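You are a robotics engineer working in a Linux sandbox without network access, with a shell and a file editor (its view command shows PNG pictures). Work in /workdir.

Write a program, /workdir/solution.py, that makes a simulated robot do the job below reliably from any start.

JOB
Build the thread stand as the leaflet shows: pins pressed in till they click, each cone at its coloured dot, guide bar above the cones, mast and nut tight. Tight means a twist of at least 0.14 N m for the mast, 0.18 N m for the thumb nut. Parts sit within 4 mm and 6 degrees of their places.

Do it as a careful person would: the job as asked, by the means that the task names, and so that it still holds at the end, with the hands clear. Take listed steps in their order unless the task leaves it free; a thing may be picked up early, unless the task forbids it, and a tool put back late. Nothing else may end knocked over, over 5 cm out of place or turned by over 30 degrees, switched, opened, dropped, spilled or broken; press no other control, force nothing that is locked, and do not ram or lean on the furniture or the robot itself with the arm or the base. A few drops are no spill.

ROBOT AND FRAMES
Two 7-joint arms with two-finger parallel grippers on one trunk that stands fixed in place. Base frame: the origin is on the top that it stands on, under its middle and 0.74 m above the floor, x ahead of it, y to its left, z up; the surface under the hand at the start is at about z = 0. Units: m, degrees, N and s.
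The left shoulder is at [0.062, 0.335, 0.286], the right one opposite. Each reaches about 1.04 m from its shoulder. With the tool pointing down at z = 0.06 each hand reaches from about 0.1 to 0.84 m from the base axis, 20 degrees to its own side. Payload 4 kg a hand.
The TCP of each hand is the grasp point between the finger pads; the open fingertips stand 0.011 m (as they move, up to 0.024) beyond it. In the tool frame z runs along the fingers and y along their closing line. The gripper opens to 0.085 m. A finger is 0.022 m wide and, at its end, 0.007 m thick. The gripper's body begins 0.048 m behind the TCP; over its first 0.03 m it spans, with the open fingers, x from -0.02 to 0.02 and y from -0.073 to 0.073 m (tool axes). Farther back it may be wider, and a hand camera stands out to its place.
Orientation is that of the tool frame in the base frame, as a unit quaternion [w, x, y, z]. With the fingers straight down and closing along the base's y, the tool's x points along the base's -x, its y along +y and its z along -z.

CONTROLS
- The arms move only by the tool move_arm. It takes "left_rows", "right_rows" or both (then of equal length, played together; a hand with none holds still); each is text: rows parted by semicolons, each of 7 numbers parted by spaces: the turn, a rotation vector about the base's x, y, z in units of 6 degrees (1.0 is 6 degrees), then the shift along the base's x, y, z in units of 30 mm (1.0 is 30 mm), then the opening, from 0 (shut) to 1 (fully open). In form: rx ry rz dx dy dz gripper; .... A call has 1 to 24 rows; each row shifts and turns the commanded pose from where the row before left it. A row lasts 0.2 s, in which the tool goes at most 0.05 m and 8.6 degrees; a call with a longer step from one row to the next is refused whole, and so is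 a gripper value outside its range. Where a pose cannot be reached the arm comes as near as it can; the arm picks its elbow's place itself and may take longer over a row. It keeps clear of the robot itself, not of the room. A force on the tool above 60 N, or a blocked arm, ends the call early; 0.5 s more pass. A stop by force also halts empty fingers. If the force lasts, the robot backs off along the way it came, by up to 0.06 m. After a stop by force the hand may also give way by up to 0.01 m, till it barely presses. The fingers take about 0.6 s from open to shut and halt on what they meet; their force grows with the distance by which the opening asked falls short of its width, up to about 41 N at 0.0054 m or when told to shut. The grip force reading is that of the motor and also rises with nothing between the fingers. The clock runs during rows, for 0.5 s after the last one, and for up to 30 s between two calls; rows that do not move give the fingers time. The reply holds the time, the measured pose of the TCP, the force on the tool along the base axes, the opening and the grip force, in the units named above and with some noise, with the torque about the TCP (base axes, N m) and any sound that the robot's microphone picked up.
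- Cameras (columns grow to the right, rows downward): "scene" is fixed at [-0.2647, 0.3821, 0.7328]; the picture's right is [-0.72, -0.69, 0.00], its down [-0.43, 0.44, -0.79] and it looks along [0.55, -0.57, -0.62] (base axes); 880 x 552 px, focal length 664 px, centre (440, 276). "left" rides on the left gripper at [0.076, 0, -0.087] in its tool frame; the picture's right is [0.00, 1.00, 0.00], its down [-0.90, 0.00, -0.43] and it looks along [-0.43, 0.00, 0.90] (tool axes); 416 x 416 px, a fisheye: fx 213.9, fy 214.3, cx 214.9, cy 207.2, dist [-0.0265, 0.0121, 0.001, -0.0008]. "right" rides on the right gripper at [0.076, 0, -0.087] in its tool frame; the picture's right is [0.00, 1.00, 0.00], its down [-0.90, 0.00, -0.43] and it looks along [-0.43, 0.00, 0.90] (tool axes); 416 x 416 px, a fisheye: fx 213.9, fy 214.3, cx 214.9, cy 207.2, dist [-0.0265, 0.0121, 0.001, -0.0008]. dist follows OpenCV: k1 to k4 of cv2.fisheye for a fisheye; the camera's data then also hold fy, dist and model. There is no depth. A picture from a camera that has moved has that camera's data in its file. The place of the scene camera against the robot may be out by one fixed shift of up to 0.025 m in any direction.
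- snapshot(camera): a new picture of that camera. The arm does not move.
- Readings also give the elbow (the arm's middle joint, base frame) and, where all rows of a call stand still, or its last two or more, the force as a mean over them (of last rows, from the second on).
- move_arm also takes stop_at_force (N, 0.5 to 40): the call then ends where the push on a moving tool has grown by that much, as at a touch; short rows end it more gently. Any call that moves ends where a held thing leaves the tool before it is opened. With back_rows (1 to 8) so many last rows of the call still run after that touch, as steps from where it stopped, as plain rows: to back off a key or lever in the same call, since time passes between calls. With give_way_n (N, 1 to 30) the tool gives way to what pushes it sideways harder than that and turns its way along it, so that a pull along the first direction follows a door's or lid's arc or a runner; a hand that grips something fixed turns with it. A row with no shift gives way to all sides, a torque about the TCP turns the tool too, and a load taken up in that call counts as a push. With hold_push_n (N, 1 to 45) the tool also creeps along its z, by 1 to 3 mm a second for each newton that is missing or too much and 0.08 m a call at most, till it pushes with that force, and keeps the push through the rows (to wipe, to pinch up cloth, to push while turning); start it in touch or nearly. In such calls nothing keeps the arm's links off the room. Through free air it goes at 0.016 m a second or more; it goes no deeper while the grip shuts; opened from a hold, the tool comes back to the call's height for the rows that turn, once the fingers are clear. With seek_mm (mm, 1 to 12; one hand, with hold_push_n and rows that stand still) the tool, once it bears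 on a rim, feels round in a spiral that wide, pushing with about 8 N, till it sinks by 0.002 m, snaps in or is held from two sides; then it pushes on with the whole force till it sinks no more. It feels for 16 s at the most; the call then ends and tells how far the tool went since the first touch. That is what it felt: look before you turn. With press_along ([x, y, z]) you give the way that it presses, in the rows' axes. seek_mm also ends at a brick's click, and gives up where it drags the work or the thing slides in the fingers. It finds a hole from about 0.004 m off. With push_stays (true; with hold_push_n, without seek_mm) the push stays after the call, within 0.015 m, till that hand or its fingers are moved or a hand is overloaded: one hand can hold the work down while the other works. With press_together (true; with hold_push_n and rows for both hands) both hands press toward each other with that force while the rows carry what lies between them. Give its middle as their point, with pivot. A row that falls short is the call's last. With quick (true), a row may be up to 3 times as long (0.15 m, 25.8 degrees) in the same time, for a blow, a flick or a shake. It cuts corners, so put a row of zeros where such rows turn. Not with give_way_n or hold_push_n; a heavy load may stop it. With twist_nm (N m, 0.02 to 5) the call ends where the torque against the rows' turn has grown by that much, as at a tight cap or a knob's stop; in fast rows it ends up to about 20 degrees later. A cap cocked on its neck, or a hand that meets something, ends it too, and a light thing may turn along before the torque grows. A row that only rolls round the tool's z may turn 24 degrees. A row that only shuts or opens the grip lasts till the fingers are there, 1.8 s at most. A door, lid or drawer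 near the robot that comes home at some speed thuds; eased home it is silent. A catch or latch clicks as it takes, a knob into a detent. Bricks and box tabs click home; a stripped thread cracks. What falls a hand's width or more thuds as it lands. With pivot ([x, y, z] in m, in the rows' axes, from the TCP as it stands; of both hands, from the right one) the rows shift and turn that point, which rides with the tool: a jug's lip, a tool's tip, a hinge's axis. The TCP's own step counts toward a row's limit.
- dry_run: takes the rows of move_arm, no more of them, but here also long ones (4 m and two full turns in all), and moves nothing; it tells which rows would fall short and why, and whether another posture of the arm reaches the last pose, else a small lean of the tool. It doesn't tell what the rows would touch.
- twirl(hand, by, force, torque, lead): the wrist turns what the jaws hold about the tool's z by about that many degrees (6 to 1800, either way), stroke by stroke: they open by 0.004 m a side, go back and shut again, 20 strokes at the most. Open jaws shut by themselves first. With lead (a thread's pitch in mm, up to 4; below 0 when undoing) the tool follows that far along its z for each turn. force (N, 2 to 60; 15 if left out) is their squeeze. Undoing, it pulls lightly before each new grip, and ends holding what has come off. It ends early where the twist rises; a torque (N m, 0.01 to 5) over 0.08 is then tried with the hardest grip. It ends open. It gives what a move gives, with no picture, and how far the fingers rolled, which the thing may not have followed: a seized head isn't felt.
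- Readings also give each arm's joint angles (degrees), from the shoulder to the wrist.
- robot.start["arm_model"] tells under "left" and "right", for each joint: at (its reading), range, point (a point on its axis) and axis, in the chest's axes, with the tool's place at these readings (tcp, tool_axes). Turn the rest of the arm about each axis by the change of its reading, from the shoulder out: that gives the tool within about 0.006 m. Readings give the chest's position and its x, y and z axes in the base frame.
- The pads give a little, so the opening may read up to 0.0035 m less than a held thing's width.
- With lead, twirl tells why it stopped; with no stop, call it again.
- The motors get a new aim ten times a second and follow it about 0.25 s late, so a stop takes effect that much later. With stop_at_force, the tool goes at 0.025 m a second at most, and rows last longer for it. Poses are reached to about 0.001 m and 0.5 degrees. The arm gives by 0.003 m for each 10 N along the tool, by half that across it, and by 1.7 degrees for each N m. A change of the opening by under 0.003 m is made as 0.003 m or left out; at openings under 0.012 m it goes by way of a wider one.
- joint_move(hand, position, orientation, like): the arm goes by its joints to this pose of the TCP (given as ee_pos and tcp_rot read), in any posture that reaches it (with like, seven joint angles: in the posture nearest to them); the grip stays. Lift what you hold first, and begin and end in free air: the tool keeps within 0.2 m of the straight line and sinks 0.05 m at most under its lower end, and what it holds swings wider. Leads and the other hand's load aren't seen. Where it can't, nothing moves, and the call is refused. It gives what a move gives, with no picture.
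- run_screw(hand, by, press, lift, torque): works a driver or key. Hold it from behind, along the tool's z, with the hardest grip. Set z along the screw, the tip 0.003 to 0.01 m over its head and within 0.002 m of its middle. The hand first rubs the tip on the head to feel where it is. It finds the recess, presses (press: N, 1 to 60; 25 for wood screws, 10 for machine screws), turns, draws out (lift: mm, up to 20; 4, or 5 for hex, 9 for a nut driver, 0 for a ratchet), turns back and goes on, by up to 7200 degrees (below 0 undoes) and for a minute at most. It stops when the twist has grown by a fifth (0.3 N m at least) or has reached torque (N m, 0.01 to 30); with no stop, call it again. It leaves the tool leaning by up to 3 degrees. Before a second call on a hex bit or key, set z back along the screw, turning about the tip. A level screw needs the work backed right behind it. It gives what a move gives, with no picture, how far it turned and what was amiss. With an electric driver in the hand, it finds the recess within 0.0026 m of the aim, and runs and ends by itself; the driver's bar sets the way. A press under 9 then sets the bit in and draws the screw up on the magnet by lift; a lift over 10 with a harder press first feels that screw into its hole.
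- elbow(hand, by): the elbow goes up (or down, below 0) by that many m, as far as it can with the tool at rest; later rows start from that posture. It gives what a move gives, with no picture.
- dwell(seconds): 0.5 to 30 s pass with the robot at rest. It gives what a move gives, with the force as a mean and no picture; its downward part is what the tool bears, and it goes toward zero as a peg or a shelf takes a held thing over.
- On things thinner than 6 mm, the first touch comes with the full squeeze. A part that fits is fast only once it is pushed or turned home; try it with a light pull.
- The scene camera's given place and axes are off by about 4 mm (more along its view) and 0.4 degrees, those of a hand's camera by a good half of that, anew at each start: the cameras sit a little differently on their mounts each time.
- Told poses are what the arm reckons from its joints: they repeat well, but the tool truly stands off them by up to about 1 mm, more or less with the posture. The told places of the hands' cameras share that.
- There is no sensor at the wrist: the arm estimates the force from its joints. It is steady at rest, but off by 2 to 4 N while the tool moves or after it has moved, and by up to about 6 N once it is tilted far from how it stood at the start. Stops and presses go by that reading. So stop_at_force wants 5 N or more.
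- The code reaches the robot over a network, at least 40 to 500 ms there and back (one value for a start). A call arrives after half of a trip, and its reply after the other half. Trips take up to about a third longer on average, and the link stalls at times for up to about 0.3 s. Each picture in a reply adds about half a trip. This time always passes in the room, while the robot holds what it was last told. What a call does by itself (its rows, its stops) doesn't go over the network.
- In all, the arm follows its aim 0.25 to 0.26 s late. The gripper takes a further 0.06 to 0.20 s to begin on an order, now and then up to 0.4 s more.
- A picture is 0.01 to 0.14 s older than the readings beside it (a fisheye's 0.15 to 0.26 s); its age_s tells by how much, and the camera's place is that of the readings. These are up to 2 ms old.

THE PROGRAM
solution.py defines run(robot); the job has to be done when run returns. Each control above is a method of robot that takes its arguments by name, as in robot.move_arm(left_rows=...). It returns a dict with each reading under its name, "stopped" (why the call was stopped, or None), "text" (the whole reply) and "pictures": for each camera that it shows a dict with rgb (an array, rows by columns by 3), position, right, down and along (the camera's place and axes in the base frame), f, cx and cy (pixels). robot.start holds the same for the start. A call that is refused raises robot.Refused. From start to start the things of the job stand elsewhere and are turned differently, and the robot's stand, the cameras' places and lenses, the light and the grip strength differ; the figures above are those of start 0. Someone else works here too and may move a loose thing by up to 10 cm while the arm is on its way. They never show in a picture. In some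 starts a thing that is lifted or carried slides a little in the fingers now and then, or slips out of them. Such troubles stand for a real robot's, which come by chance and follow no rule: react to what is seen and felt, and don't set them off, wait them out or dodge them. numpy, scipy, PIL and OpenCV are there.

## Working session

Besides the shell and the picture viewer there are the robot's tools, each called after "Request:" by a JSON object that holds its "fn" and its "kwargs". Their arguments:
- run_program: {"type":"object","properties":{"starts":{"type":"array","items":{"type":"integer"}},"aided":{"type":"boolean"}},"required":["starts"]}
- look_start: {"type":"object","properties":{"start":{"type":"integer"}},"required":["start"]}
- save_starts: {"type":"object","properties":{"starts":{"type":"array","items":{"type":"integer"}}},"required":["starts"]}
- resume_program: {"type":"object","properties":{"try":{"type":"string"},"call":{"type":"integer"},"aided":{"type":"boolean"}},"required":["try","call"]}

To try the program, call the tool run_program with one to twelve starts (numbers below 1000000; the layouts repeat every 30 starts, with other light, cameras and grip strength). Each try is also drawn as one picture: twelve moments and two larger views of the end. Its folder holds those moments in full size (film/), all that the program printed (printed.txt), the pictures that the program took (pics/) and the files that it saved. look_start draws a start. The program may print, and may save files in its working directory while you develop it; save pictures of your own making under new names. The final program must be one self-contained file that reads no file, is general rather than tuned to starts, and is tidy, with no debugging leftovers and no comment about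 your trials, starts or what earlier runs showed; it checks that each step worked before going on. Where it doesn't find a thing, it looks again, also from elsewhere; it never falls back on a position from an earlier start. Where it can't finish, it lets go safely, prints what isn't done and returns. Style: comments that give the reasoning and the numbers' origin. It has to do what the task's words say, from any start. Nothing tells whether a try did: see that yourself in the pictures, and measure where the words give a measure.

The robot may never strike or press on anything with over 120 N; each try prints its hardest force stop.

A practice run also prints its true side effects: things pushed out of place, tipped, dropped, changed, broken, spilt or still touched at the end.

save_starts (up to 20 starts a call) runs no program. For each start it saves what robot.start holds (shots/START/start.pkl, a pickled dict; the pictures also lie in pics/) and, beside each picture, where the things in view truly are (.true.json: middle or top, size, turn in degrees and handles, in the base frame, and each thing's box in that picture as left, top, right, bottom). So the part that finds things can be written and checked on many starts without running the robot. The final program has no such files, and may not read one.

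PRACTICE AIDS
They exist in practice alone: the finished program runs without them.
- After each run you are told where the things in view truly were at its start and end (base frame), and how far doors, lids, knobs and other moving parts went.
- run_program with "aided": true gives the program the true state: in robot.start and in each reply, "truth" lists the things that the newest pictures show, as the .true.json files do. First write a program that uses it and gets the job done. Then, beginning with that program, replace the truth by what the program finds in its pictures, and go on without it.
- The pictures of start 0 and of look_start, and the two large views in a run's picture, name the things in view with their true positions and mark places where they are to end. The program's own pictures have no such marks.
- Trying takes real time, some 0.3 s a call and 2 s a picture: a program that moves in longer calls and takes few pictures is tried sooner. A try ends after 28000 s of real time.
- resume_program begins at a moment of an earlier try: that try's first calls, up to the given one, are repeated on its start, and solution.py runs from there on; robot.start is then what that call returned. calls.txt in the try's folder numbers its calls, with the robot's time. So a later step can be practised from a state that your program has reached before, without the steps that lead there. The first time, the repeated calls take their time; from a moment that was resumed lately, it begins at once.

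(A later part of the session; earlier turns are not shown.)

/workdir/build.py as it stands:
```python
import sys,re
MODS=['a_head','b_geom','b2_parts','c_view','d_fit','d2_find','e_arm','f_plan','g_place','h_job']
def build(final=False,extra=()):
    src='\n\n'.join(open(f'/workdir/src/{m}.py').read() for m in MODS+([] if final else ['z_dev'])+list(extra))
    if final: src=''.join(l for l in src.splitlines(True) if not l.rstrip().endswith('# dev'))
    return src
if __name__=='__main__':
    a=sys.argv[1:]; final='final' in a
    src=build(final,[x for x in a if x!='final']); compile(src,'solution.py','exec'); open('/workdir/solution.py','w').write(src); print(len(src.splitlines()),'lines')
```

```bash
cd /workdir && cat src/g_place.py src/z_dev.py src/x_faults.py
```

```text
# ---------------------------------------------------------------- the workplace

# Where each camera looks from (x, y, and the tool's yaw), 0.4 m above the table. The far views
# have the steel parts against the wood; the near ones see both sides of the post and the pedestals.
VIEWPOINTS = {'right': ((0.2, -0.55, 105), (0.42, -0.5, 150), (0.46, -0.24, 180), (0.16, -0.14, 0)),
              'left': ((0.16, 0.14, 0), (0.46, 0.0, 180), (0.46, 0.24, 180), (0.28, 0.38, -120))}
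VIEW_HEIGHT = 0.4
LEFT_WALL = box([0, 0.62, 1], (2, 0.1, 1))
FAR_WALL = box([0.79, 0, 1], (0.1, 2, 1))      # on the safe side, till the leaflet shows where it is


class Workplace:
    """What is known about the table, and how the arms get about above it and look at it."""

    def __init__(self, robot):
        self.arms = {hand: Arm(robot, hand) for hand in ('right', 'left')}
        self.base = self.leaflet = self.wood = None
        self.steps, self.done = [], []       # done: the steps whose parts are on the base
        self.loose, self.holders = [], []
        self.doubts = []                     # places where a close look did not bear the survey out
        self.surveys = self.attempt = 0
        self.random = np.random.default_rng(0)

    # ------------------------------------------------------------ the room

    def wanted(self):
        return Counter((step.kind, step.colour) for step in self.steps if step not in self.done)

    def missing(self):
        parts = self.loose + [arm.held for arm in self.arms.values() if arm.held]
        return self.wanted() - Counter((part.kind, part.colour) for part in parts)

    def cover(self):
        """How high something unseen may stand on the table: a cone, or a part that is not accounted for."""
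        kinds = [CONE, *(kind for kind, _ in self.missing())] if self.steps else [MAST]
        return max(kind.height for kind in kinds) + 0.012

    def stand(self, but_at=None):
        """The solids of the parts that are on the base, except those at one place."""
        return [solid for step in self.done if step.along != but_at for solid in step.part(self.base).solids()]

    def room(self, hand, picking=None, placing=None):
        """What this hand has to avoid while the other is parked, apart from what it works on."""
        firm = trunk_solids() + arm_solids('left' if hand == 'right' else 'right', PARKED)
        vague = [LEFT_WALL] if picking or placing else [LEFT_WALL, box([0.3, 0, 0], (2, 2, self.cover()))]
        if self.leaflet is None:
            return Room(firm, vague + [FAR_WALL])
        sheet, beyond = furniture(self.leaflet)
        firm += [sheet, *self.holders] + [solid for part in self.loose if part is not picking
                                          for solid in part.solids()]
        firm += self.stand(placing.along) if placing else self.stand() + self.base.solids()
        return Room(firm, vague + beyond)

    def open_spots(self, room):
        """Places on the bare wood before the robot with the most room round them, rather near the base."""
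        gap = clearance(MAP[..., None, :] + 0.02 * UP, np.zeros(1), room.firm + room.vague)
        bare = ring_share(self.wood, 0, 0.06) ** 4 * (MAP[..., 0] > 0.12)
        return peaks(gap * bare / (1 + norm(MAP - self.base.middle)), 6, 0.01, 0.08)

    # ------------------------------------------------------------ moving about

    def swing_to(self, arm, joints, tcp=None, tool=None):
        balls = hand_balls(arm.width)
        if arm.held:
            balls = np.concatenate([balls, arm.held.balls()])
        for via in route(arm.name, arm.joints, joints, balls, self.room(arm.name))[:-1]:
            arm.swing(via)
        arm.swing(joints, tcp, tool)

    def park(self, arm):
        if not arm.parked:
            self.swing_to(arm, np.append(PARKED[:6], np.clip(arm.joints[6], -160, 160)))

    def enter(self, column, opening=None):
        """Parks the other arm and brings this one to the column's top."""
        for hand, arm in self.arms.items():
            if hand != column.hand:
                self.park(arm)
        arm = self.arms[column.hand]
        if opening is not None and abs(opening - arm.opening) > 0.002:
            arm.set_opening(opening)
        arm.ceiling = 0.0
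        self.swing_to(arm, column.joints, column.top, column.tool)
        arm.ceiling = column.top[2]
        return arm

    def entry_cost(self, column):
        """After a failure some chance is mixed in, so that the same posture is not tried for ever."""
        arm = self.arms[column.hand]
        return (column.cost + swing_cost(arm.joints, column.joints) + 15 * arm.parked + 60 * arm.camera.poor
                + 30 * min(self.attempt, 3) * self.random.random())

    def nearest(self, found):
        """The best of these columns, counting the way to it."""
        if not found:
            raise Trouble('no arm has room for that')
        return min(found, key=self.entry_cost)

    # ------------------------------------------------------------ looking

    def look_from(self, found):
        return [self.enter(self.nearest(found), FULL_OPENING).look()] if found else []

    def look_around(self):
        """Views of the whole table, from other places each time."""
        offset = (0.03 if self.surveys else 0) * turn('z', 137.5 * self.surveys)[:, 0]
        self.surveys += 1
        views = []
        for hand, arm in self.arms.items():
            arm.robot.tag = 'survey'  # dev
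            own = [view for x, y, yaw in VIEWPOINTS[hand] for view in
                   self.look_from(view_columns(hand, offset + [x, y, VIEW_HEIGHT], yaw, self.room(hand)))]
            if arm.camera.wood is None:
                arm.camera.learn_wood(own)
            views += own
        return views

    def look_closely(self, part):
        """Three views from all round the part, each as low as there is room for."""
        floor, views = max(self.cover(), part.span[1] if part.foot[2] > 0.02 else 0), []
        for yaw in 360 * self.random.random() + np.array([0, 120, 240]):
            self.arms['left'].robot.tag = 'close ' + part.kind.name  # dev
            place = part.middle * LEVEL - 0.09 * turn('z', yaw)[:, 0] + floor * UP
            views += self.look_from([column for hand in HANDS for height in (0.125, 0.19, 0.28) for column in
                                     view_columns(hand, place + height * UP, yaw, self.room(hand), 600 * height)])
        return views

    def roll_views(self, arm):
        """Two stations above the base, at each of which the camera rolls round the shut fingers.

        Nothing tall stands on the base's middle line yet, and the camera passes above the mast.
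        """
        spots = [self.base.at(along) for along in np.linspace(-0.12, 0.12, 9)]
        spot = min(spots, key=lambda spot: abs(norm((spot - shoulder(arm.name))[:2]) - 0.42)
                   + 0.3 * norm(spot - self.base.middle))
        outward = spot - shoulder(arm.name)
        yaws = np.degrees(np.arctan2(outward[1], outward[0])) + np.array([50, 137, 223, 310])
        room = Room(self.room(arm.name).firm, [LEFT_WALL])
        stations = []
        for height in (0.27, 0.14):
            tcp = spot + height * UP
            ends = [columns(arm.name, tcp[None], tool_frame([yaw]), (0, 0), hand_balls(0), room) for yaw in yaws]
            poses = [min(found, key=lambda column: column.cost) for found in ends if found]
            poses.sort(key=lambda column: column.joints[6] * -np.sign(arm.joints[6]))
            arm.robot.tag = f'cal{height}'  # dev
            stations.append([])
            for column in poses:
                if not stations[0]:
                    self.enter(column, 0)
                else:
                    arm.go(tcp)
                    arm.swing(column.joints, tcp, column.tool)
                stations[-1].append(arm.look())
        arm.withdraw()
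        return stations

    # ------------------------------------------------------------ taking stock

    def get_bearings(self):
        """Finds the base, calibrates both cameras on it, reads which colour goes where, and finds the parts."""
        views = self.look_around()
        _quiet[0] = True  # dev
        base = find_base(views)
        if base is None:
            raise Trouble('the base is not in view')
        self.base, close = base, []
        for arm in reversed(self.arms.values()):
            stations = self.roll_views(arm)
            close += itertools.chain(*stations)
            own = [[view] for view in views if view.camera is arm.camera]
            self.base = calibrate(arm.camera, stations + own, self.base)
        colours = dict(zip(SOCKETS, read_dots(close, self.base)))
        dbg('dots', colours)  # dev
        # The leaflet's order. The inner places come first, while the hand still has room for them.
        self.steps = [Step(MAST), *(Step(kind, along, colours[along] if kind is CONE else '')
                                    for kind in (PIN, SEAT, CONE, CAP) for along in sorted(SOCKETS, key=abs)),
                      Step(BAR), Step(NUT)]
        self.take_stock(views, first=True)
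        _quiet[0] = False  # dev

    def resurvey(self):
        views = self.look_around()
        _quiet[0] = True  # dev
        found = find_base(views)
        if found:
            # The search by colour is only good to a few mm, and may take one end for the other.
            turned = wrap(found.yaw - self.base.yaw, 180)
            if norm(found.middle - self.base.middle) + 0.002 * abs(turned) > 0.006:
                self.base = Base(found.middle, self.base.yaw + turned)
        self.track_base(views, 0.006)
        self.take_stock(views)
        _quiet[0] = False  # dev

    def track_base(self, views, span=0.004, solids=()):
        """Follows the base, which shifts a little as parts go on, and which someone may move."""
        base, score = fit_base(views, self.base, span, [step.part(self.base) for step in self.done], solids)
        dbg('base fit', score, (base.middle - self.base.middle)[:2] * 1000, base.yaw - self.base.yaw)  # dev
        # In its place it scores 0.3 to 0.55, beside it about 0.2. A retry has just had a survey.
        if score < (0.15 if self.attempt else 0.24):
            raise Trouble('the base is not where it was')
        self.base = base

    def take_stock(self, views, first=False):
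        """Finds the leaflet and all parts that are still loose."""
        table = TableMap(views)
        self.leaflet = self.leaflet or find_leaflet(table)
        if self.leaflet is None:
            raise Trouble('the leaflet is not in view')
        self.wood = table.mean(('wood', 'yellow'), 0.0)
        trust = clear_of([*trunk_solids(), *self.base.solids(), under_leaflet(self.leaflet)])
        for place in self.doubts:
            trust[norm(MAP - place * LEVEL) < 0.015] *= 0.7

        def unmoved(part):
            return any(old.kind is part.kind and not old.fallen and norm(old.foot - part.foot) < 0.008
                       for old in self.loose)
        # A round part at a new place may have fallen there: only a close look tells how it lies.
        self.loose = [part for part in find_standing(table, self.wanted(), trust, self.holders)
                      if first or part.kind in (BAR, *STEEL) or unmoved(part)]
        self.holders += holders([part for part in self.loose
                                 if all(holder.distance(part.foot) > 0.004 for holder in self.holders)])
        for kind, colour in self.missing():
            if kind is not BAR:
                self.search(table, trust.copy(), Part(kind, np.zeros(3), colour=colour))
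        dbg('loose', [(p.kind.name, p.colour, p.middle[:2].round(4).tolist(), round(p.tilt)) for p in self.loose])  # dev

    def search(self, table, trust, part):
        """Inspects the likeliest places, one after the other, till no such part is missing."""
        key = part.kind, part.colour
        for _ in range(self.missing()[key] + 2):
            trust *= clear_of([solid for other in self.loose for solid in other.solids()], 0.002)
            place = lead(table, part, trust) if self.missing()[key] else None
            if place is None:
                return
            trust[norm(MAP - place) < 0.015 + part.kind.height / 4] = 0
            self.inspect(part.resting(place, 0, 0))

    def inspect(self, part):
        """Looks closely at where a part may be. If it is there, it joins the loose ones as it lies."""
        views = self.look_closely(part)
        if len(views) > 1:
            # The true pose scores 0.37 to 0.75, a place without the part about 0.15.
            score, seen = fit_pose(views, part)
            dbg('note inspect', part.kind.name, score, seen.middle, round(seen.tilt), round(seen.yaw))  # dev
            if score > 0.27 and all(norm(seen.middle - other.middle) > 0.012 for other in self.loose):
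                self.loose.append(seen)
import pickle, time, traceback
_log = open('log.txt', 'w', buffering=1)
_pics = []; _ctx = []
def dbg(*a):
    _log.write(' '.join(str(np.round(x, 4)) if isinstance(x, (np.ndarray, float)) else str(x) for x in a) + '\n')
class Recorder:
    def __init__(s, robot):
        s._r = robot; s.start = robot.start; s.Refused = robot.Refused; s.n = 0; s.last = robot.start; s.truth = robot.start.get('truth'); s.tag = ''; s.t0 = time.time()
    def __getattr__(s, name):
        f = getattr(s._r, name)
        def call(**kw):
            s.n += 1
            show = {k: (f"{v.count(';') + 1}x[{v.split(';')[0]}]" if k.endswith('rows') else np.round(v, 4).tolist() if isinstance(v, list) else v) for k, v in kw.items()}
            try: r = f(**kw)
            except s.Refused as e:
                dbg(f'  #{s.n} {name} {show} REFUSED {e}'); raise
            if name == 'snapshot':
                c = kw['camera']; p = dict(r['pictures'][c]); k = len(_pics); _pics.append(1)
                rec = dict(pic=p, hand=c, read={a: b for a, b in s.last.items() if a.startswith(('left', 'right', 'clock'))}, truth=r.get('truth'), tag=s.tag, call=s.n, ctx=pickle.dumps(_ctx[0]()) if _ctx else None)
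                s.truth = r.get('truth')
                pickle.dump(rec, open(f'p{k:03d}.pkl', 'wb')); dbg(f'  #{s.n} snap p{k:03d} {c} {s.tag} real={time.time() - s.t0:.0f}')
            elif name == 'dry_run': dbg(f'  #{s.n} dry {show} {r["text"][:200]}')
            else:
                s.last = r
                h = kw.get('hand') or ('left' if 'left_rows' in kw else 'right' if 'right_rows' in kw else None)
                if h:
                    extra = [l for l in r['text'].split('\n') if l and not l.startswith(('left_', 'right_', 'chest', 'clock', 'left joints', 'right joints', 'stopped in', 'truth'))]
                    dbg(f'  #{s.n} {name} {show} | t={r["clock"]} p={r[h + "_ee_pos"]} F={r[h + "_wrist_force"]} w={r[h + "_width"]} g={r[h + "_gripper_force"]} J={r[h + "_joint angles"]} stop={r["stopped"]} {extra}'.replace("'", ''))
            return r
        return call
_notes = []
_quiet = [False]
def note(views, models, middle, found, best, solids):
    if _quiet[0]: return
    for v, e in list(zip(views, models))[:1]:
        pts = (e[:, :, 0] - middle) @ turn('z', found[2]).T + middle + found * [1, 1, 0]
        vis = v.shows(e[:, :, 0]) & ~hidden_by(v, e, solids)
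        _notes.append(dict(k=getattr(v, 'k', -1), px=v.project(pts)[vis], found=found, score=best))
    pickle.dump(_notes, open('notes.pkl', 'wb'))
def dev_snap(arm):
    arm.robot.snapshot(camera=arm.name)
def dev_ctx(job):
    P = lambda p: p and (p.kind.name, p.foot, p.frame, p.colour)
    return dict(base=job.base and (job.base.middle, job.base.yaw), done=[(s.kind.name, s.along, s.colour) for s in job.done], loose=[P(p) for p in job.loose],
                held={h: P(a.held) for h, a in job.arms.items()}, mount={h: a.camera.mount for h, a in job.arms.items()}, wood={h: a.camera.wood for h, a in job.arms.items()}, leaflet=job.leaflet)
class Faulty(Job):
    fault = None
    def pick(self, part, grip, column):
        arm = super().pick(part, grip, column)
        fault, rnd = self.fault, self.rnd
        if fault in ('drop', 'aside'):
            self.fault = None
            top = arm.aim.copy()
            if fault == 'aside':
                room = self.room(arm.name)
                dirs = [turn('z', a)[:, 0] * 0.06 for a in range(0, 360, 15)]
                gaps = [clearance((part.foot * LEVEL + d + 0.01 * UP)[None, None], np.zeros(1), room.firm)[0] + 0.01 * rnd.random() for d in dirs]
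                for i in np.argsort(gaps)[::-1][:4]:
                    if arm.can_go(top + dirs[i]): arm.go(top + dirs[i]); break
                if part.kind is PIN: arm.go(arm.aim - max(0, arm.load.span[0] - 0.12) * UP)
                else: arm.go(arm.aim - max(0, arm.load.span[0] - 0.1) * UP)
            else:
                arm.go(top - max(0, arm.load.span[0] - rnd.uniform(0.04, 0.2)) * UP)
            dbg('note FAULT', fault, arm.load.foot)
            held, arm.held = arm.held, None
            arm.set_opening(grip.width + 0.014); arm.call('dwell', seconds=1.5)
            arm.held = held
            arm.set_opening(0); arm.call('dwell', seconds=0.5)
        if fault == 'slide':
            self.fault = None; dbg('note FAULT slide')
            arm.held.foot += rnd.uniform(0.003, 0.007) * arm.tool[2]
        if fault == 'astray':
            self.fault = None; dbg('note FAULT astray')
            self.astray = True
        return arm
    astray = False
    def set_on(self, arm, step):
        if self.astray:
            self.astray = False
            raise Trouble('faked')
        super().set_on(arm, step)
    def let_go(self, arm, held):
        if self.fault == 'skew' and held.kind is BAR:
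            self.fault = None; a = self.rnd.choice([-9, 9]); dbg('note FAULT skew', a)
            c = self.base.at(0); R = turn('z', a)
            arm.go(arm.aim + 0.001 * UP)
            arm.go(c + R @ (arm.aim - c), R @ arm.aim_tool, step=0.003)
        super().let_go(arm, held)
    def bring(self, step):
        if self.fault == 'nopress':
            self.fault = None; old = Arm.press; Arm.press = lambda *a: dbg('note FAULT nopress')
            try: return super().bring(step)
            finally: Arm.press = old
        return super().bring(step)
def run(robot):
    robot = Recorder(robot); job = Faulty(robot); _ctx.append(lambda: dev_ctx(job))
    rnd = job.rnd = np.random.default_rng(int(abs(robot.start['left_ee_pos'][0]) * 1e4))
    job.persist()
    by = lambda k: [s for s in job.steps if s.kind is k]
    one = lambda *a: a[rnd.integers(len(a))]
    i, j = rnd.permutation(4)[:2]
    todo = [(by(MAST)[0], one('aside', 'aside', 'slide', 'astray')), (by(PIN)[i], one('aside', 'aside', 'astray')), (by(PIN)[j], one('nopress', 'slide')),
            (by(SEAT)[i], one('drop', None)), (by(SEAT)[j], None), (by(CONE)[i], 'drop'), (by(CONE)[j], one('drop', None)), (by(CAP)[i], 'drop'), (by(CAP)[j], 'drop'),
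            (by(BAR)[0], one('skew', 'skew', 'drop')), (by(NUT)[0], one('drop', 'drop', 'slide'))]
    for step, job.fault in todo:
        dbg('=====', str(step))
        try: job.persist(step)
        except Trouble as t:
            print('FAILED', t); dbg('note FAILED', t)
            job.stand_down()
            if step.kind in (MAST, PIN, BAR): break
    job.stand_down()
```

```bash
cd /workdir && cat src/h_job.py
```

```text
# ---------------------------------------------------------------- the job

# The share of its place that a part's paint has to fill: between what shows there with it and without.
# Much of a cone is hidden by its white top, and the bar's place has the black caps behind it.
LEAST_PAINT = {SEAT: 0.6, CONE: 0.2, CAP: 0.6, BAR: 0.72, NUT: 0.4}
LEAST_TORQUE = {MAST: 0.14, NUT: 0.18}      # N m, from the job
TORQUE = {MAST: 0.3, NUT: 0.24}             # the mast has to stay tight while the nut is worked
THREAD_LEAD = 1.0                           # mm, an M6 thread
MOST_SKEW = 4.5                             # of the bar: the job's 6 degrees, less the pictures' error
ATTEMPTS = 6
MOST_PECKS = 25
OFFSETS = table_grid((-0.0045, -0.0045), (0.0046, 0.0046), 0.00025)


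def next_offset(touches):
    """Where to try next with a part that was caught at these places, counted from the first aim.

    The aim is good to about 1 mm, and a miss speaks against the 0.9 mm round it. Where there is a
    chamfer, it rises for 2.8 mm: the lower a touch, the nearer it was. Heights are felt to 0.6 mm.
    """
    touches = np.array(touches)
    apart = norm((OFFSETS[..., None, :] - touches) * LEVEL)
    misfit = np.min([np.var(touches[:, 2] - slope * np.minimum(apart, 0.0028), -1) for slope in (0, 0.8)], 0)
    odds = (np.exp(len(touches) * (misfit.min() - misfit) / (2 * 0.0006 ** 2)) * 0.15 ** (apart < 0.0009).sum(-1)
            / (1 + (norm(OFFSETS) / 0.001) ** 2) ** 1.5)
    return OFFSETS.reshape(-1, 3)[cv2.GaussianBlur(odds, (0, 0), 2).argmax()]


class Job(Workplace):
    """The handling of the parts, step by step."""

    def __init__(self, robot):
        super().__init__(robot)
        self.failures = (Trouble, robot.Refused)
        self.finished = set()         # the steps that are also pressed home or tight, and checked
        self.rolled = Counter()       # degrees that the mast and the nut have been turned

    # ------------------------------------------------------------ choosing what to pick, and how

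    def plan_fetch(self, step, parts):
        """The part, the grip and the column that suit this step best; None if there are none."""
        options = [(grip, part, hand) for part in parts for grip in fitting_grips(part) for hand in HANDS]
        least, plan, places = np.inf, None, {}
        for grip, part, hand in sorted(options, key=lambda option: option[0].cost):
            if grip.cost > least:
                break
            hold = (hand, *grip.held.foot.round(4))
            if hold not in places:
                places[hold] = place_columns(hand, step.part(self.base), grip.held, self.room(hand, placing=step))
            ends = np.array([place.joints for place in places[hold]])
            costs = np.array([place.cost for place in places[hold]])
            if grip.cost + costs.min(initial=np.inf) < least:
                for pick in pick_columns(hand, part, grip, self.room(hand, picking=part)):
                    cost = grip.cost + self.entry_cost(pick) + (costs + swing_cost(ends, pick.joints)).min()
                    if cost < least:
                        least, plan = cost, (part, grip, pick)
        if plan: dbg('plan', least, plan[2].hand, plan[2].cost, plan[0].foot, plan[1].lean, round(upright_lean(plan[1].held)))  # dev
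        return plan

    def plan_relay(self, part):
        """A grip and two columns that take the part to an open spot, as near upright as can be."""
        rooms = {hand: self.room(hand, picking=part) for hand in HANDS}
        spots = self.open_spots(rooms['left'])
        options = []
        for grip, hand in itertools.product(fallen_grips(part) if part.fallen else standing_grips(part, LEANS), HANDS):
            picks = pick_columns(hand, part, grip, rooms[hand])
            if picks and spots:
                pick, upright = self.nearest(picks), upright_lean(grip.held)
                # At the table the hand has room to lean from -45 to 65 degrees. A turn by 70 is enough
                # for a part to tip onto its foot, and takes a cap that is upside down half the way.
                turned = np.clip(upright, -45, 65)
                for lean in [grip.lean] + [turned] * int(abs(turned - grip.lean) >= 70 and part.kind not in STEEL):
                    options.append((grip.cost + self.entry_cost(pick) + 3 * abs(lean - upright), grip, pick, lean))
        least, plan = np.inf, None
        for cost, grip, pick, lean in sorted(options, key=lambda option: option[0]):
            if cost > least - 30:
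                break
            for put in rest_columns(pick.hand, grip, lean, spots, rooms[pick.hand]):
                if cost + put.cost + swing_cost(pick.joints, put.joints) < least:
                    least, plan = cost + put.cost + swing_cost(pick.joints, put.joints), (grip, pick, put)
        if plan is None:
            raise Trouble(f'no hand gets at the {part.kind.name}')
        dbg('note relay', round(least), plan[1].hand, 'lean', plan[0].lean, round(np.degrees(np.arcsin(plan[2].tool[2, 0]))), 'upright', round(upright_lean(plan[0].held)), 'to', plan[2].top)  # dev
        return plan

    # ------------------------------------------------------------ picking up and setting down

    def take_hold(self, part, grip, column):
        """Looks closely at the part and grips it; returns the arm and the part as it was seen."""
        kind, tool, seen = part.kind, column.tool, part
        arm = self.enter(column, grip.opening)
        tcp = part.foot - tool @ grip.held.foot
        if not arm.can_go(tcp):
            raise Trouble(f'the {arm.name} arm does not reach the {kind.name}')
        hover = (headroom(grip.held, tool) + 0.016) * UP
        arm.go(tcp + hover, step=0.025)
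        arm.robot.tag = 'hover ' + kind.name  # dev
        if part.fallen: arm.look()  # dev
        if not part.fallen:      # a fallen one has had its close look
            seen, score = fit_part(arm.look(), part, 0.008)
            dbg('hover', kind.name, score, (seen.foot - part.foot)[:2] * 1000, seen.yaw - part.yaw)  # dev
            # A part scores 0.32 and more, the steel ones 0.25; an empty place stays near 0.2.
            if score < (0.2 if kind in STEEL else 0.26) - 0.04 * bool(self.attempt):
                self.doubts.append(part.foot)
                raise Trouble(f'the {kind.name} is no longer where it was')
            tool = turn('z', seen.yaw - part.yaw) @ tool
            arm.go(seen.foot - tool @ grip.held.foot + hover, tool)
        arm.reach_down(hover[2])
        arm.set_opening(0)
        dbg('width', kind.name, arm.width * 1000, grip.width * 1000)  # dev
        if abs(arm.width - grip.width) > 0.004:
            self.doubts.append(part.foot)
            raise Trouble(f'the fingers did not close on the {kind.name}')
        return arm, seen

    def pick(self, part, grip, column):
        """Grips the part, notes how it sits in the fingers, and lifts it."""
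        try:
            arm, seen = self.take_hold(part, grip, column)
        finally:
            # If this fails, the part's place counts as unknown, so that it gets a close look.
            self.loose.remove(part)
        # The pads centre the part between them and turn it parallel to them; the rest stays as it was.
        frame = turn('y', grip.lean - np.degrees(np.arcsin(arm.tool[2, 0]))) @ grip.held.frame
        arm.held = Part(part.kind, (seen.foot - arm.tcp) @ arm.tool * [1, 0, 1], frame, part.colour)
        arm.source = seen, column
        arm.go(arm.aim + 0.03 * UP, step=0.008)
        arm.withdraw(step=0.02)
        return arm

    def let_go(self, arm, held):
        """Opens, and rises with the fingers closed in again so that they pass the mast."""
        arm.held = None
        arm.set_opening(max(arm.width, held.kind.width) + 2 * FINGER_ROOM)
        arm.go(arm.aim + (headroom(held, arm.tool) + PIN_SLIDE * (held.kind is PIN)) * UP, step=0.01)
        arm.set_opening(max(held.kind.width, 0.014))
        arm.withdraw()

    def set_down(self, arm):
        """Lowers the held part till it, or a fingertip, touches, and lets go. It may hang lower than thought."""
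        arm.feel_down(max(0.0, arm.load.span[0] - 0.012), step=0.005)
        arm.feel_down(min(0.022, arm.load.span[0] + 0.006))
        load = arm.load
        dbg('note down', load.span[0], round(load.tilt), arm.force)  # dev
        self.let_go(arm, arm.held)
        return load

    def put_back(self, arm):
        """Returns the held part to where it was taken from."""
        part, column = arm.source
        arm.withdraw(step=0.02)
        self.enter(column)
        arm.go(arm.aim + (part.foot - arm.load.foot) * LEVEL)
        if part.kind in STEEL and not part.fallen:
            entry = BLOCK_TOP if part.kind is PIN else MAST_FOOT + MAST.entry - BASE_TOP
            self.lower(arm, part.foot, entry, entry, part.foot[2])
        self.set_down(arm)

    def relay(self, part):
        """Takes a part that has fallen over or is hemmed in to an open spot, and stands it up if it can."""
        if part.kind in STEEL and not part.fallen:
            raise Trouble(f'no arm can take the {part.kind.name} to its place')
        grip, pick, put = self.plan_relay(part)
        arm = self.pick(part, grip, pick)
        self.enter(put)
        load = self.set_down(arm)
        standing = part.resting(load.middle, 0, load.yaw)
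        if part.fallen:
            self.inspect(standing)
        else:
            self.loose.append(standing)

    # ------------------------------------------------------------ setting a part on

    def touch_down(self, arm, spot, floor):
        """Takes the held part level to above the spot and lowers it till it touches; its foot's height."""
        for _ in range(3):
            error = (spot - arm.load.foot) * LEVEL
            if norm(error) < 0.0003:
                break
            arm.go(arm.aim + error, step=0.02)
        arm.feel_down(arm.load.foot[2] - floor)
        dbg('touch', arm.held.kind.name, (arm.load.foot - spot) * 1000, arm.force, arm.heard)  # dev
        return arm.load.foot[2]

    def lower(self, arm, spot, entry, catch, rest):
        """Feels the held part onto its pin or stud, or into its hole. True where it has come to bear.

        Its foot meets these at the height entry, can be caught as low as catch, and bears at rest.
        """
        sink, floor = catch - rest, rest - 0.008
        # A part that has slid down in the fingers touches early, and could be taken for a caught one.
        # Where the two heights are close, a touch well beside the way in tells them apart.
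        unsure = sink < 0.0105
        lift = (0.004 + sink * unsure) * UP
        touches = []

        def back_off():
            touches.append(np.append((arm.load.foot - spot)[:2], min(arm.load.foot[2], catch + 0.001)))
            arm.go(arm.aim + lift, step=0.008)
        arm.heard = False
        if arm.feel_down(arm.load.foot[2] - entry - 0.005, step=0.004):
            dbg('early', arm.load.foot[2])  # dev
            arm.go(arm.aim + lift, step=0.008)
        for _ in range(MOST_PECKS):
            height = self.touch_down(arm, spot + next_offset(touches) if touches else spot, floor)
            if arm.heard or height < rest + 0.6 * sink:
                return height > rest - 0.003 or arm.heard
            back_off()
            if unsure:
                unsure = False
                slide = self.touch_down(arm, spot + 0.0065 * arm.tool[:, 1], floor) - catch
                dbg('slide', slide * 1000)  # dev
                back_off()
                if slide > 0.002:
                    arm.held.foot -= slide * arm.tool[2]
                    touches.clear()
        return False

    def set_on(self, arm, step):
        """Takes the held part to its place on the base and lowers it till it bears."""
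        kind, target = step.kind, step.part(self.base)
        self.enter(self.nearest(place_columns(arm.name, target, arm.held, self.room(arm.name, placing=step))))
        if not arm.can_go(arm.aim + target.foot - arm.load.foot):
            raise Trouble(f'the {arm.name} arm does not reach the place of the {step}')
        # Seen from the posture that does the work, the base's place takes up the arm's own error.
        arm.robot.tag = 'high ' + kind.name  # dev
        high, in_the_way = arm.look(), arm.load.solids()
        self.track_base([high], solids=in_the_way)
        arm.go(arm.aim + self.base.at(step.along, 0, kind.entry + LOOK_HEIGHT) - arm.load.foot, step=0.02)
        arm.robot.tag = 'over ' + kind.name  # dev
        self.track_base([arm.look(), high], solids=in_the_way + arm.load.solids())
        spot = self.base.at(step.along)
        arm.go(arm.aim + (spot - arm.load.foot) * LEVEL)
        # A seat can also be caught on its socket's rim.
        if not self.lower(arm, spot, kind.entry, PIN.entry if kind is SEAT else kind.entry, kind.rest):
            raise Trouble('it does not go on')

    def is_on(self, step, views=()):
        """Whether the part's paint shows at its place, in these views or else from round about."""
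        part = step.part(self.base, step.kind.rest)

        def shown(views):
            dbg('shown', part.kind.name, [round(float(painted_share(view, part)), 2) for view in views])  # dev
            return bool(views) and np.median([painted_share(view, part) for view in views]) > LEAST_PAINT[part.kind]
        return shown(views) or shown(self.look_closely(part))

    def bring(self, step):
        """Fetches a part for this step and sets it on."""
        for _ in range(4):      # a cap that is hemmed in and upside down takes three relays
            parts = [part for part in self.loose if (part.kind, part.colour) == (step.kind, step.colour)]
            if not parts:
                raise Trouble(f'no loose {step.kind.name} is in view')
            plan = self.plan_fetch(step, parts)
            if plan:
                break
            self.relay(parts[self.attempt % len(parts)])
        else:
            raise Trouble(f'no arm can take the {step.kind.name} to its place')
        arm = self.pick(*plan)
        self.set_on(arm, step)
        # From here on the part belongs to the stand, and is not taken back whatever happens.
        held, arm.held = arm.held, None
        self.done.append(step)
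        if step.kind is PIN:
            arm.press(PIN.rest - PIN.home + PIN_SLIDE)
            dbg('click', arm.heard)  # dev
            if arm.heard:
                self.finished.add(step)
        self.let_go(arm, held)
        arm.robot.tag = 'done ' + step.kind.name  # dev
        # The steel parts hardly show; they are checked by the click and the twist.
        if step.kind not in STEEL and not self.is_on(step, [arm.look()]):
            self.done.remove(step)
            raise Trouble('it is not on its place')

    # ------------------------------------------------------------ making parts fast

    def press_home(self, step):
        """Presses a pin that did not click in the fingers with their shut tips, which also feel its height."""
        tcp = step.part(self.base, PIN.rest).at(UP * (PIN.height + fingertip(0)))
        arm = self.enter(self.nearest([column for hand in HANDS for column in columns(
            hand, np.tile(tcp, (len(YAWS), 1)), tool_frame(YAWS), (0.03, 0.11), hand_balls(0),
            self.room(hand, placing=step))]), 0)
        arm.go(tcp + 0.02 * UP, step=0.02)
        arm.heard = False
        there = arm.feel_down(0.03)
        if there:
            arm.press(0.007)
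        height = PIN.rest + arm.tcp[2] - tcp[2]
        dbg('note pressed', there, height, arm.heard, arm.force)  # dev
        arm.withdraw()
        if not there:
            self.done.remove(step)
            raise Trouble('it is not in its socket')
        if not arm.heard and height > PIN.home + 0.002:
            raise Trouble('it does not click home')

    def enter_twirl(self, step, strokes):
        """Brings a hand above the mast or the nut, with room for the longest of these strokes."""
        target = step.part(self.base)
        grip = next(standing_grips(target, (0,)))
        for stroke in strokes:
            found = [column for hand in HANDS for column in
                     twirl_columns(hand, target, grip, stroke, self.room(hand, placing=step))]
            if found:
                break
        dbg('twirl', stroke, len(found))  # dev
        return self.enter(self.nearest(found), grip.opening), grip, stroke

    def twirl(self, arm, grip, by, torque):
        """Grips the mast or the nut, turns it clockwise and comes up again; returns why it stopped, if it did."""
        kind, tool = grip.held.kind, arm.aim_tool
        rise = headroom(grip.held, tool) + 0.004
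        height = max(kind.home, kind.rest - self.rolled[kind] / 360 * THREAD_LEAD / 1000) + rise
        arm.go(self.base.at(0, 0, height) - tool @ grip.held.foot)
        arm.robot.tag = 'twirl ' + kind.name  # dev
        self.track_base([arm.look()])
        arm.go(self.base.at(0, 0, height) - tool @ grip.held.foot)
        start, posture = arm.aim, arm.joints
        arm.reach_down(rise)
        arm.call('twirl', hand=arm.name, by=by, force=15, torque=torque, lead=THREAD_LEAD * int(np.sign(by)))
        arm.aim_here()
        stopped, arm.opening = arm.stopped, arm.width
        dbg('twirled', arm.width, arm.text[-300:].replace('\n', ' / '))  # dev
        # The fingers end 4 mm a side wider than what they held.
        if arm.width < kind.width - 0.004:
            self.done.remove(Step(kind))
            self.rolled[kind] = 0
            raise Trouble('it is not on its stud')
        rolled = re.search(r'fingers rolled: -?([\d.]+)', arm.text)
        self.rolled[kind] += np.sign(by) * float(rolled[1]) if rolled else by
        arm.set_opening(grip.opening)
        arm.go(start)
        if not stopped:
            arm.swing(posture, start, tool)
        return stopped

    def tighten(self, step):
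        """Twirls the mast or the nut till the twist has reached its torque."""
        kind = step.kind
        arm, grip, stroke = self.enter_twirl(step, (720, 130, 70))
        expected = 360 * (kind.rest - kind.home) * 1000 / THREAD_LEAD
        for _ in range(int(1.5 * expected / stroke) + 1):
            stopped = self.twirl(arm, grip, stroke, TORQUE[kind])
            if stopped:
                break
        dbg('rolled', kind.name, self.rolled[kind], stopped)  # dev
        arm.withdraw()
        told = re.search(r'at about ([\d.]+) N m', stopped)
        twist = TORQUE[kind] if 'rose to the torque' in stopped else float(told[1]) if told else 0
        if twist < 1.2 * LEAST_TORQUE[kind]:
            raise Trouble('it does not get tight')
        # An early stop may be the hand meeting something: it has to come again in another posture.
        if self.rolled[kind] < 0.6 * expected and self.attempt < 2:
            raise Trouble('it stopped turning too early')

    def skewed_bar(self):
        """The bar as it lies, if the nut has dragged it round too far; else None."""
        bar = Step(BAR).part(self.base)
        views = self.look_closely(bar)
        if not views:
            raise Trouble('no camera gets a view of the bar')
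        self.track_base(views)
        bar = Step(BAR).part(self.base)
        _, skew, _s = fit_level(views, lambda view: part_edges(view, bar), bar.middle, 0.0015, 20,
                               Step(NUT).part(self.base).solids())
        dbg('note skew', skew, _s)  # dev
        return Part(BAR, bar.foot, turn('z', skew) @ bar.frame) if abs(skew) > MOST_SKEW else None

    def straighten(self, bar):
        """Slackens the nut by a third of a turn and turns the bar back above the cones."""
        arm, grip, stroke = self.enter_twirl(Step(NUT), (-120, -60))
        self.twirl(arm, grip, stroke, 2 * TORQUE[NUT])
        arm.withdraw()
        options = [(grip, column) for grip in standing_grips(bar, (0,)) if 0.05 < abs(grip.held.foot[0]) < 0.07
                   for hand in HANDS for column in pick_columns(hand, bar, grip, self.room(hand, placing=Step(BAR)))]
        if not options:
            raise Trouble('no hand gets at the bar')
        grip, column = min(options, key=lambda option: option[0].cost + self.entry_cost(option[1]))
        arm, seen = self.take_hold(bar, grip, column)
        back = turn('z', wrap(self.base.yaw - seen.yaw, 180))
        arm.go(seen.foot + back @ (arm.aim - seen.foot), back @ arm.aim_tool, step=0.003)
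        self.let_go(arm, grip.held)

    # ------------------------------------------------------------ the whole job

    def carry_out(self, step):
        if step not in self.done:
            self.bring(step)
        if step.kind is PIN and step not in self.finished:
            self.press_home(step)
        if step.kind in TORQUE:
            self.tighten(step)
        bar = step.kind is NUT and self.skewed_bar()
        if bar:
            self.straighten(bar)
            self.tighten(step)
            if self.skewed_bar():
                raise Trouble('the bar does not stay above the cones')
        self.finished.add(step)

    def clear_hands(self):
        """Puts back what is held, lets go of anything else, and comes up."""
        for arm in self.arms.values():
            if arm.held:
                self.put_back(arm)
            elif arm.opening < arm.width - 0.002:
                arm.set_opening(arm.width + 2 * FINGER_ROOM)
            arm.withdraw()

    def recover(self, step):
        """Takes stock anew. A part that is lost may have fallen onto its place."""
        self.resurvey()
        if (step not in self.done and step.kind not in STEEL and self.missing()[step.kind, step.colour]
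                and self.is_on(step)):
            self.done.append(step)

    def persist(self, step=None):
        """Carries out a step, or with none gets the bearings; after a failure it looks and tries again."""
        for self.attempt in range(ATTEMPTS):
            try:
                if self.attempt:
                    self.clear_hands()
                if step is None:
                    return self.get_bearings()
                if self.attempt:
                    self.recover(step)
                return self.carry_out(step)
            except self.failures as failure:
                dbg('TROUBLE', failure)  # dev
                print(f'{step or "survey"}: {failure}')
                for arm in self.arms.values(): arm.robot.tag = 'trouble'; arm.parked or dev_snap(arm)  # dev
        raise Trouble(f'the {step or "survey"} failed {ATTEMPTS} times')

    def stand_down(self):
        """Leaves the hands empty and parked, as far as that can be done."""
        with suppress(*self.failures):
            self.clear_hands()
        for arm in self.arms.values():
            with suppress(*self.failures):
                if arm.held:
                    self.set_down(arm)
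                arm.withdraw()
                self.park(arm)

    def build(self):
        try:
            self.persist()
            for step in self.steps:
                dbg('=====', str(step))  # dev
                self.persist(step)
            print('The thread stand is built.')
        except Trouble as trouble:
            left = ', '.join(str(step) for step in self.steps if step not in self.finished)
            print(f'Stopped: {trouble}. Not done: {left or "all steps"}.')
        self.stand_down()


def run(robot):
    robot = Recorder(robot); job = Job(robot); _ctx.append(lambda: dev_ctx(job)); return job.build()  # dev
    Job(robot).build()
```

```bash
cd /workdir && python3 build.py && ls && cat dv2.py && cat /tmp/smoke.py && cat st.py && cat lg.py && ls tries 2>/dev/null | tail -30
```

```text
2226 lines
__pycache__
build.py
cam0.py
core0.py
crop.py
dv.py
dv2.py
lay.py
lg.py
mont.py
ov.py
pics
runs
shots
solution.py
src
src_018
st.py
start0
v
import pickle,numpy as np,cv2,glob,re
import dv
from mont import mont
def lib():
    import build
    g={'dbg':lambda *a:None,'note':lambda *a:None,'_quiet':[True]}
    exec(compile('\n\n'.join(open(f'/workdir/src/{m}.py').read() for m in build.MODS),'lib','exec'),g); return g
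def load(g,run,pat='.'):
    "yields (k, view, ctx) with calibrated cameras"
    out=[]
    for k,r in enumerate(dv.recs('/workdir/runs/'+run)):
        if not re.search(pat,r['tag']): continue
        c=pickle.loads(r['ctx']); h=r['hand']; cam=g['Camera'](); cam.mount=c['mount'][h]; cam.wood=c['wood'][h]
        v=dv.view(g,r,cam); v.k=k; v.run=run; v.call=r['call']
        K={n.lower():g[n] for n in 'MAST PIN SEAT CONE CAP BAR NUT'.split()}
        P=lambda p:p and g['Part'](K[p[0]],p[1],p[2],p[3])
        v.base=c['base'] and g['Base'](*c['base']); v.done=[g['Step'](K[s[0]],s[1],s[2]) for s in c['done']]
        v.loose=[P(p) for p in c['loose']]; v.held=P(c['held'][h]); v.leaflet=c['leaflet']; v.kind=K.get(r['tag'].split()[-1]); v.ctx=c
        out.append(v)
    return out
def runs(pat): return sorted(x.split('/')[-1] for x in glob.glob('/workdir/runs/'+pat))
def patch(v,px,half,size=240,marks=(),img=None):
    sc=size/(2*half); M=np.array([[sc,0,size/2-sc*px[0]],[0,sc,size/2-sc*px[1]]])
    im=cv2.warpAffine(v.rgb if img is None else img,M,(size,size),flags=cv2.INTER_CUBIC)
    if img is None: im=np.clip(im*(210/max(np.percentile(im,97),1)),0,255).astype(np.uint8)
    for pts,col in marks:
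        for p in np.reshape(pts,(-1,2)): cv2.circle(im,tuple(np.round((M[:,:2]@p+M[:,2])*8).astype(int)),7,col,-1,cv2.LINE_AA,3)
    return im
def surveys(g,run):
    "groups of survey views, with the cameras' final calibration; .base/.done/.leaflet as the program then had them"
    R=dv.recs('/workdir/runs/'+run); last=pickle.loads(R[-1]['ctx']); V=load(g,run,'^survey'); out=[]
    cams={}
    for h in ('left','right'):
        cams[h]=g['Camera'](); cams[h].mount=last['mount'][h]; cams[h].wood=last['wood'][h]
    for v in V:
        v.camera=cams[v.hand]; v.set_mount(v.camera.mount)
        if out and out[-1][-1].k==v.k-1 and not (out[-1][-1].hand=='left' and v.hand=='right'): out[-1].append(v)
        else: out.append([v])
    for S in out:
        nxt=[r for r in R[S[-1].k+1:] if not r['tag'].startswith(('cal','survey'))]
        c=pickle.loads(nxt[0]['ctx']) if nxt else last
        S[0].base=g['Base'](*c['base']); S[0].leaflet=c['leaflet']
    return out
def true_pins(run):
    t=dv.truth(int(run.split('start')[1]))['spool pin'][0]; c=np.array(t['centre']); a=np.radians(t['yaw']); d=np.array([-np.sin(a),np.cos(a),0]); d=d*-np.sign(d[1])
    return np.array([[c[0],c[1],0]+.05*i*d for i in range(4)])
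import sys,time; sys.path.insert(0,'/workdir')
from dv2 import *
g=lib(); globals().update({k:v for k,v in g.items() if not k.startswith('__')})
def mkjob(run):
    S=surveys(g,run)[0]; r=dv.recs('runs/'+run)[0]
    class R:
        Refused=KeyError
        start=r['read']
    job=Job(R); job.base=S[0].base
    for v in S: job.arms[v.hand].camera=v.camera
    for a in job.arms.values(): a.joints=PARKED.copy()
    colours=dict(zip(SOCKETS,CONE_COLOURS))
    job.steps=[Step(MAST), *(Step(kind, along, colours[along] if kind is CONE else '') for kind in (PIN, SEAT, CONE, CAP) for along in sorted(SOCKETS, key=abs)),Step(BAR), Step(NUT)]
    job.take_stock(S,first=True)
    return job
if __name__=='__main__':
  for run in sys.argv[1:]:
    t=time.time(); job=mkjob(run); print(run,len(job.loose),job.missing(),round(time.time()-t,1))
    out=[]
    for step in job.steps:
        t=time.time()
        parts=[p for p in job.loose if (p.kind,p.colour)==(step.kind,step.colour)]
        plan=job.plan_fetch(step,parts)
        if plan:
            out.append(f'{step.kind.name} {plan[2].hand[0]} l{plan[1].lean} c{plan[2].cost:.0f} {time.time()-t:.1f}s'); job.loose.remove(plan[0])
        else:
            grip,pick,put=job.plan_relay(parts[0]); out.append(f'{step.kind.name} RELAY {put.top.round(2)} {time.time()-t:.1f}s')
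        job.done.append(step)
        if step.kind in TORQUE:
            target=step.part(job.base); grip=next(standing_grips(target,(0,)))
            out.append('tw '+str([sum(len(twirl_columns(h,target,grip,s,job.room(h,placing=step))) for h in HANDS) for s in (720,130,70,-120,-60)]))
    print(' | '.join(out))
import sys,re,glob,collections,numpy as np
# st.py GLOB : anomalies per run + score statistics
S=collections.defaultdict(list)
num=r'-?\d+\.?\d*(?:e-?\+?\d+)?'
for d in sorted(glob.glob('runs/'+sys.argv[1]),key=lambda x:int(x.split('start')[1])):
    out=[];step='';n='';pic='';tag='';touch=[]
    def flush():
        if len(touch)>1: out.append(f'{step}: {len(touch)} touches '+' '.join(f'{t:.0f}' if t>100 else f'{t:.1f}' for t in (touch if len(touch)<7 else touch[:3]+touch[-2:])))
        if touch: S['touches '+step.split(' at')[0].split()[-1]].append(len(touch))
        touch.clear()
    for l in open(d+'/log.txt'):
        l=l.rstrip(); m=re.match(r'  #(\d+)',l)
        if m:
            n=m[1]; q=re.search(r'snap (p\d+) \w+ (.*) real',l)
            if q: pic,tag=q[1],q[2]
            if 'REFUSED' in l: S['refused'].append(1)
            if 'stop=' in l and 'stop=None' not in l and not re.search('force on the tool changed|rose to the torque|left the tool|too hard',l): out.append(f'#{n} '+l.split('stop=')[-1][:80])
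            continue
        w=l.split(); v=[float(x) for x in re.findall(num,l)]
        if not w: continue
        if w[0]=='=====': flush(); step=' '.join(w[1:]).replace(' at socket',' at')
        elif w[0]=='touch': touch.append(v[2])
        elif w[0] in('hover','done'): S[w[0]+' '+w[1]].append(v[0]); S[w[0]+' off '+w[1]].append(np.hypot(v[1],v[2]))
        elif w[0]=='width': S['width '+w[1]].append(v[0])
        elif w[0]=='base' and w[1]=='fit':
            S['base '+tag].append(v[0])
            if np.hypot(v[1],v[2])+2*abs(v[3])>2.8: out.append(f'{step}: {pic} {tag} base jump {np.round(v,2)}')
        elif w[0] in('TROUBLE','early','slide','note'): flush() if w[0]=='TROUBLE' else 0; out.append(f'{step}: #{n} {pic} {l}')
        elif w[0]=='rolled': S['rolled '+w[1]].append(v[0]); out.append(l) if 'rose' not in l else 0
        elif w[0]=='click' and w[1]!='True': out.append(f'{step}: no click')
        elif w[0]=='press': S['press force'].append(abs(v[3]))
        elif 'Error' in l: out.append(l)
    flush(); print(d[5:],'\n   '.join(['']+out))
if '-s' in sys.argv:
    for k in sorted(S): print(f'{k:18s} n={len(S[k]):3d}',np.round(np.percentile(S[k],[0,10,50,90,100]),2))
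import sys,re
# usage: lg.py RUN [from_call to_call]  -> events only, or calls in a range
run=sys.argv[1]; L=open(f'runs/{run}/log.txt').read().split('\n')
if len(sys.argv)==2 or '-v' in sys.argv:
    out='';n=''
    for l in L:
        m=re.match(r'  #(\d+)',l)
        if m:
            n=m[1]
            if ('stop=' in l and 'stop=None' not in l and 'force on the tool changed' not in l and 'rose to the torque' not in l) or 'REFUSED' in l: out+=f' |#{n} '+l.split('stop=')[-1][:70]
            continue
        if l.startswith(('  ','Traceback','calib','press')) and '-v' not in sys.argv: continue
        if l.startswith(('   peak','   next','loose','cone ','seat ','cap ','nut ','mast ','pin ')) or not l: continue
        l=re.sub(r'(\d\.\d{2})\d{3,}',r'\1',l); l=re.sub(r'-?\d+\.\d{3,}',lambda m:m[0] if abs(float(m[0]))<.25 and ('set' in l or 'press' in l) else f'{float(m[0]):.2f}',l); l=re.sub(' +',' ',l).replace('[ ','[').replace(' ]',']')
        out+=(f'\n#{n} ' if l.startswith('=====') else ' | ')+l
    print(out)
else:
    a,b=map(int,sys.argv[2:4]); on=False
    for l in L:
        m=re.match(r'  #(\d+)',l)
        if m: on=a<=int(m[1])<=b
        if on:
            l=re.sub(r'(\d\.\d\d)\d{3}\b',r'\1',l).replace('0.00 0.00 0.00 ','').replace('-0.00','0').replace('move_arm ','').replace('_rows','')
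            l=re.sub(r'position.*like','like',l); l=re.sub(r'(-?\d+)\.\d(?=[,\]])',lambda m:m[0],l)
            print(l[:330])
```

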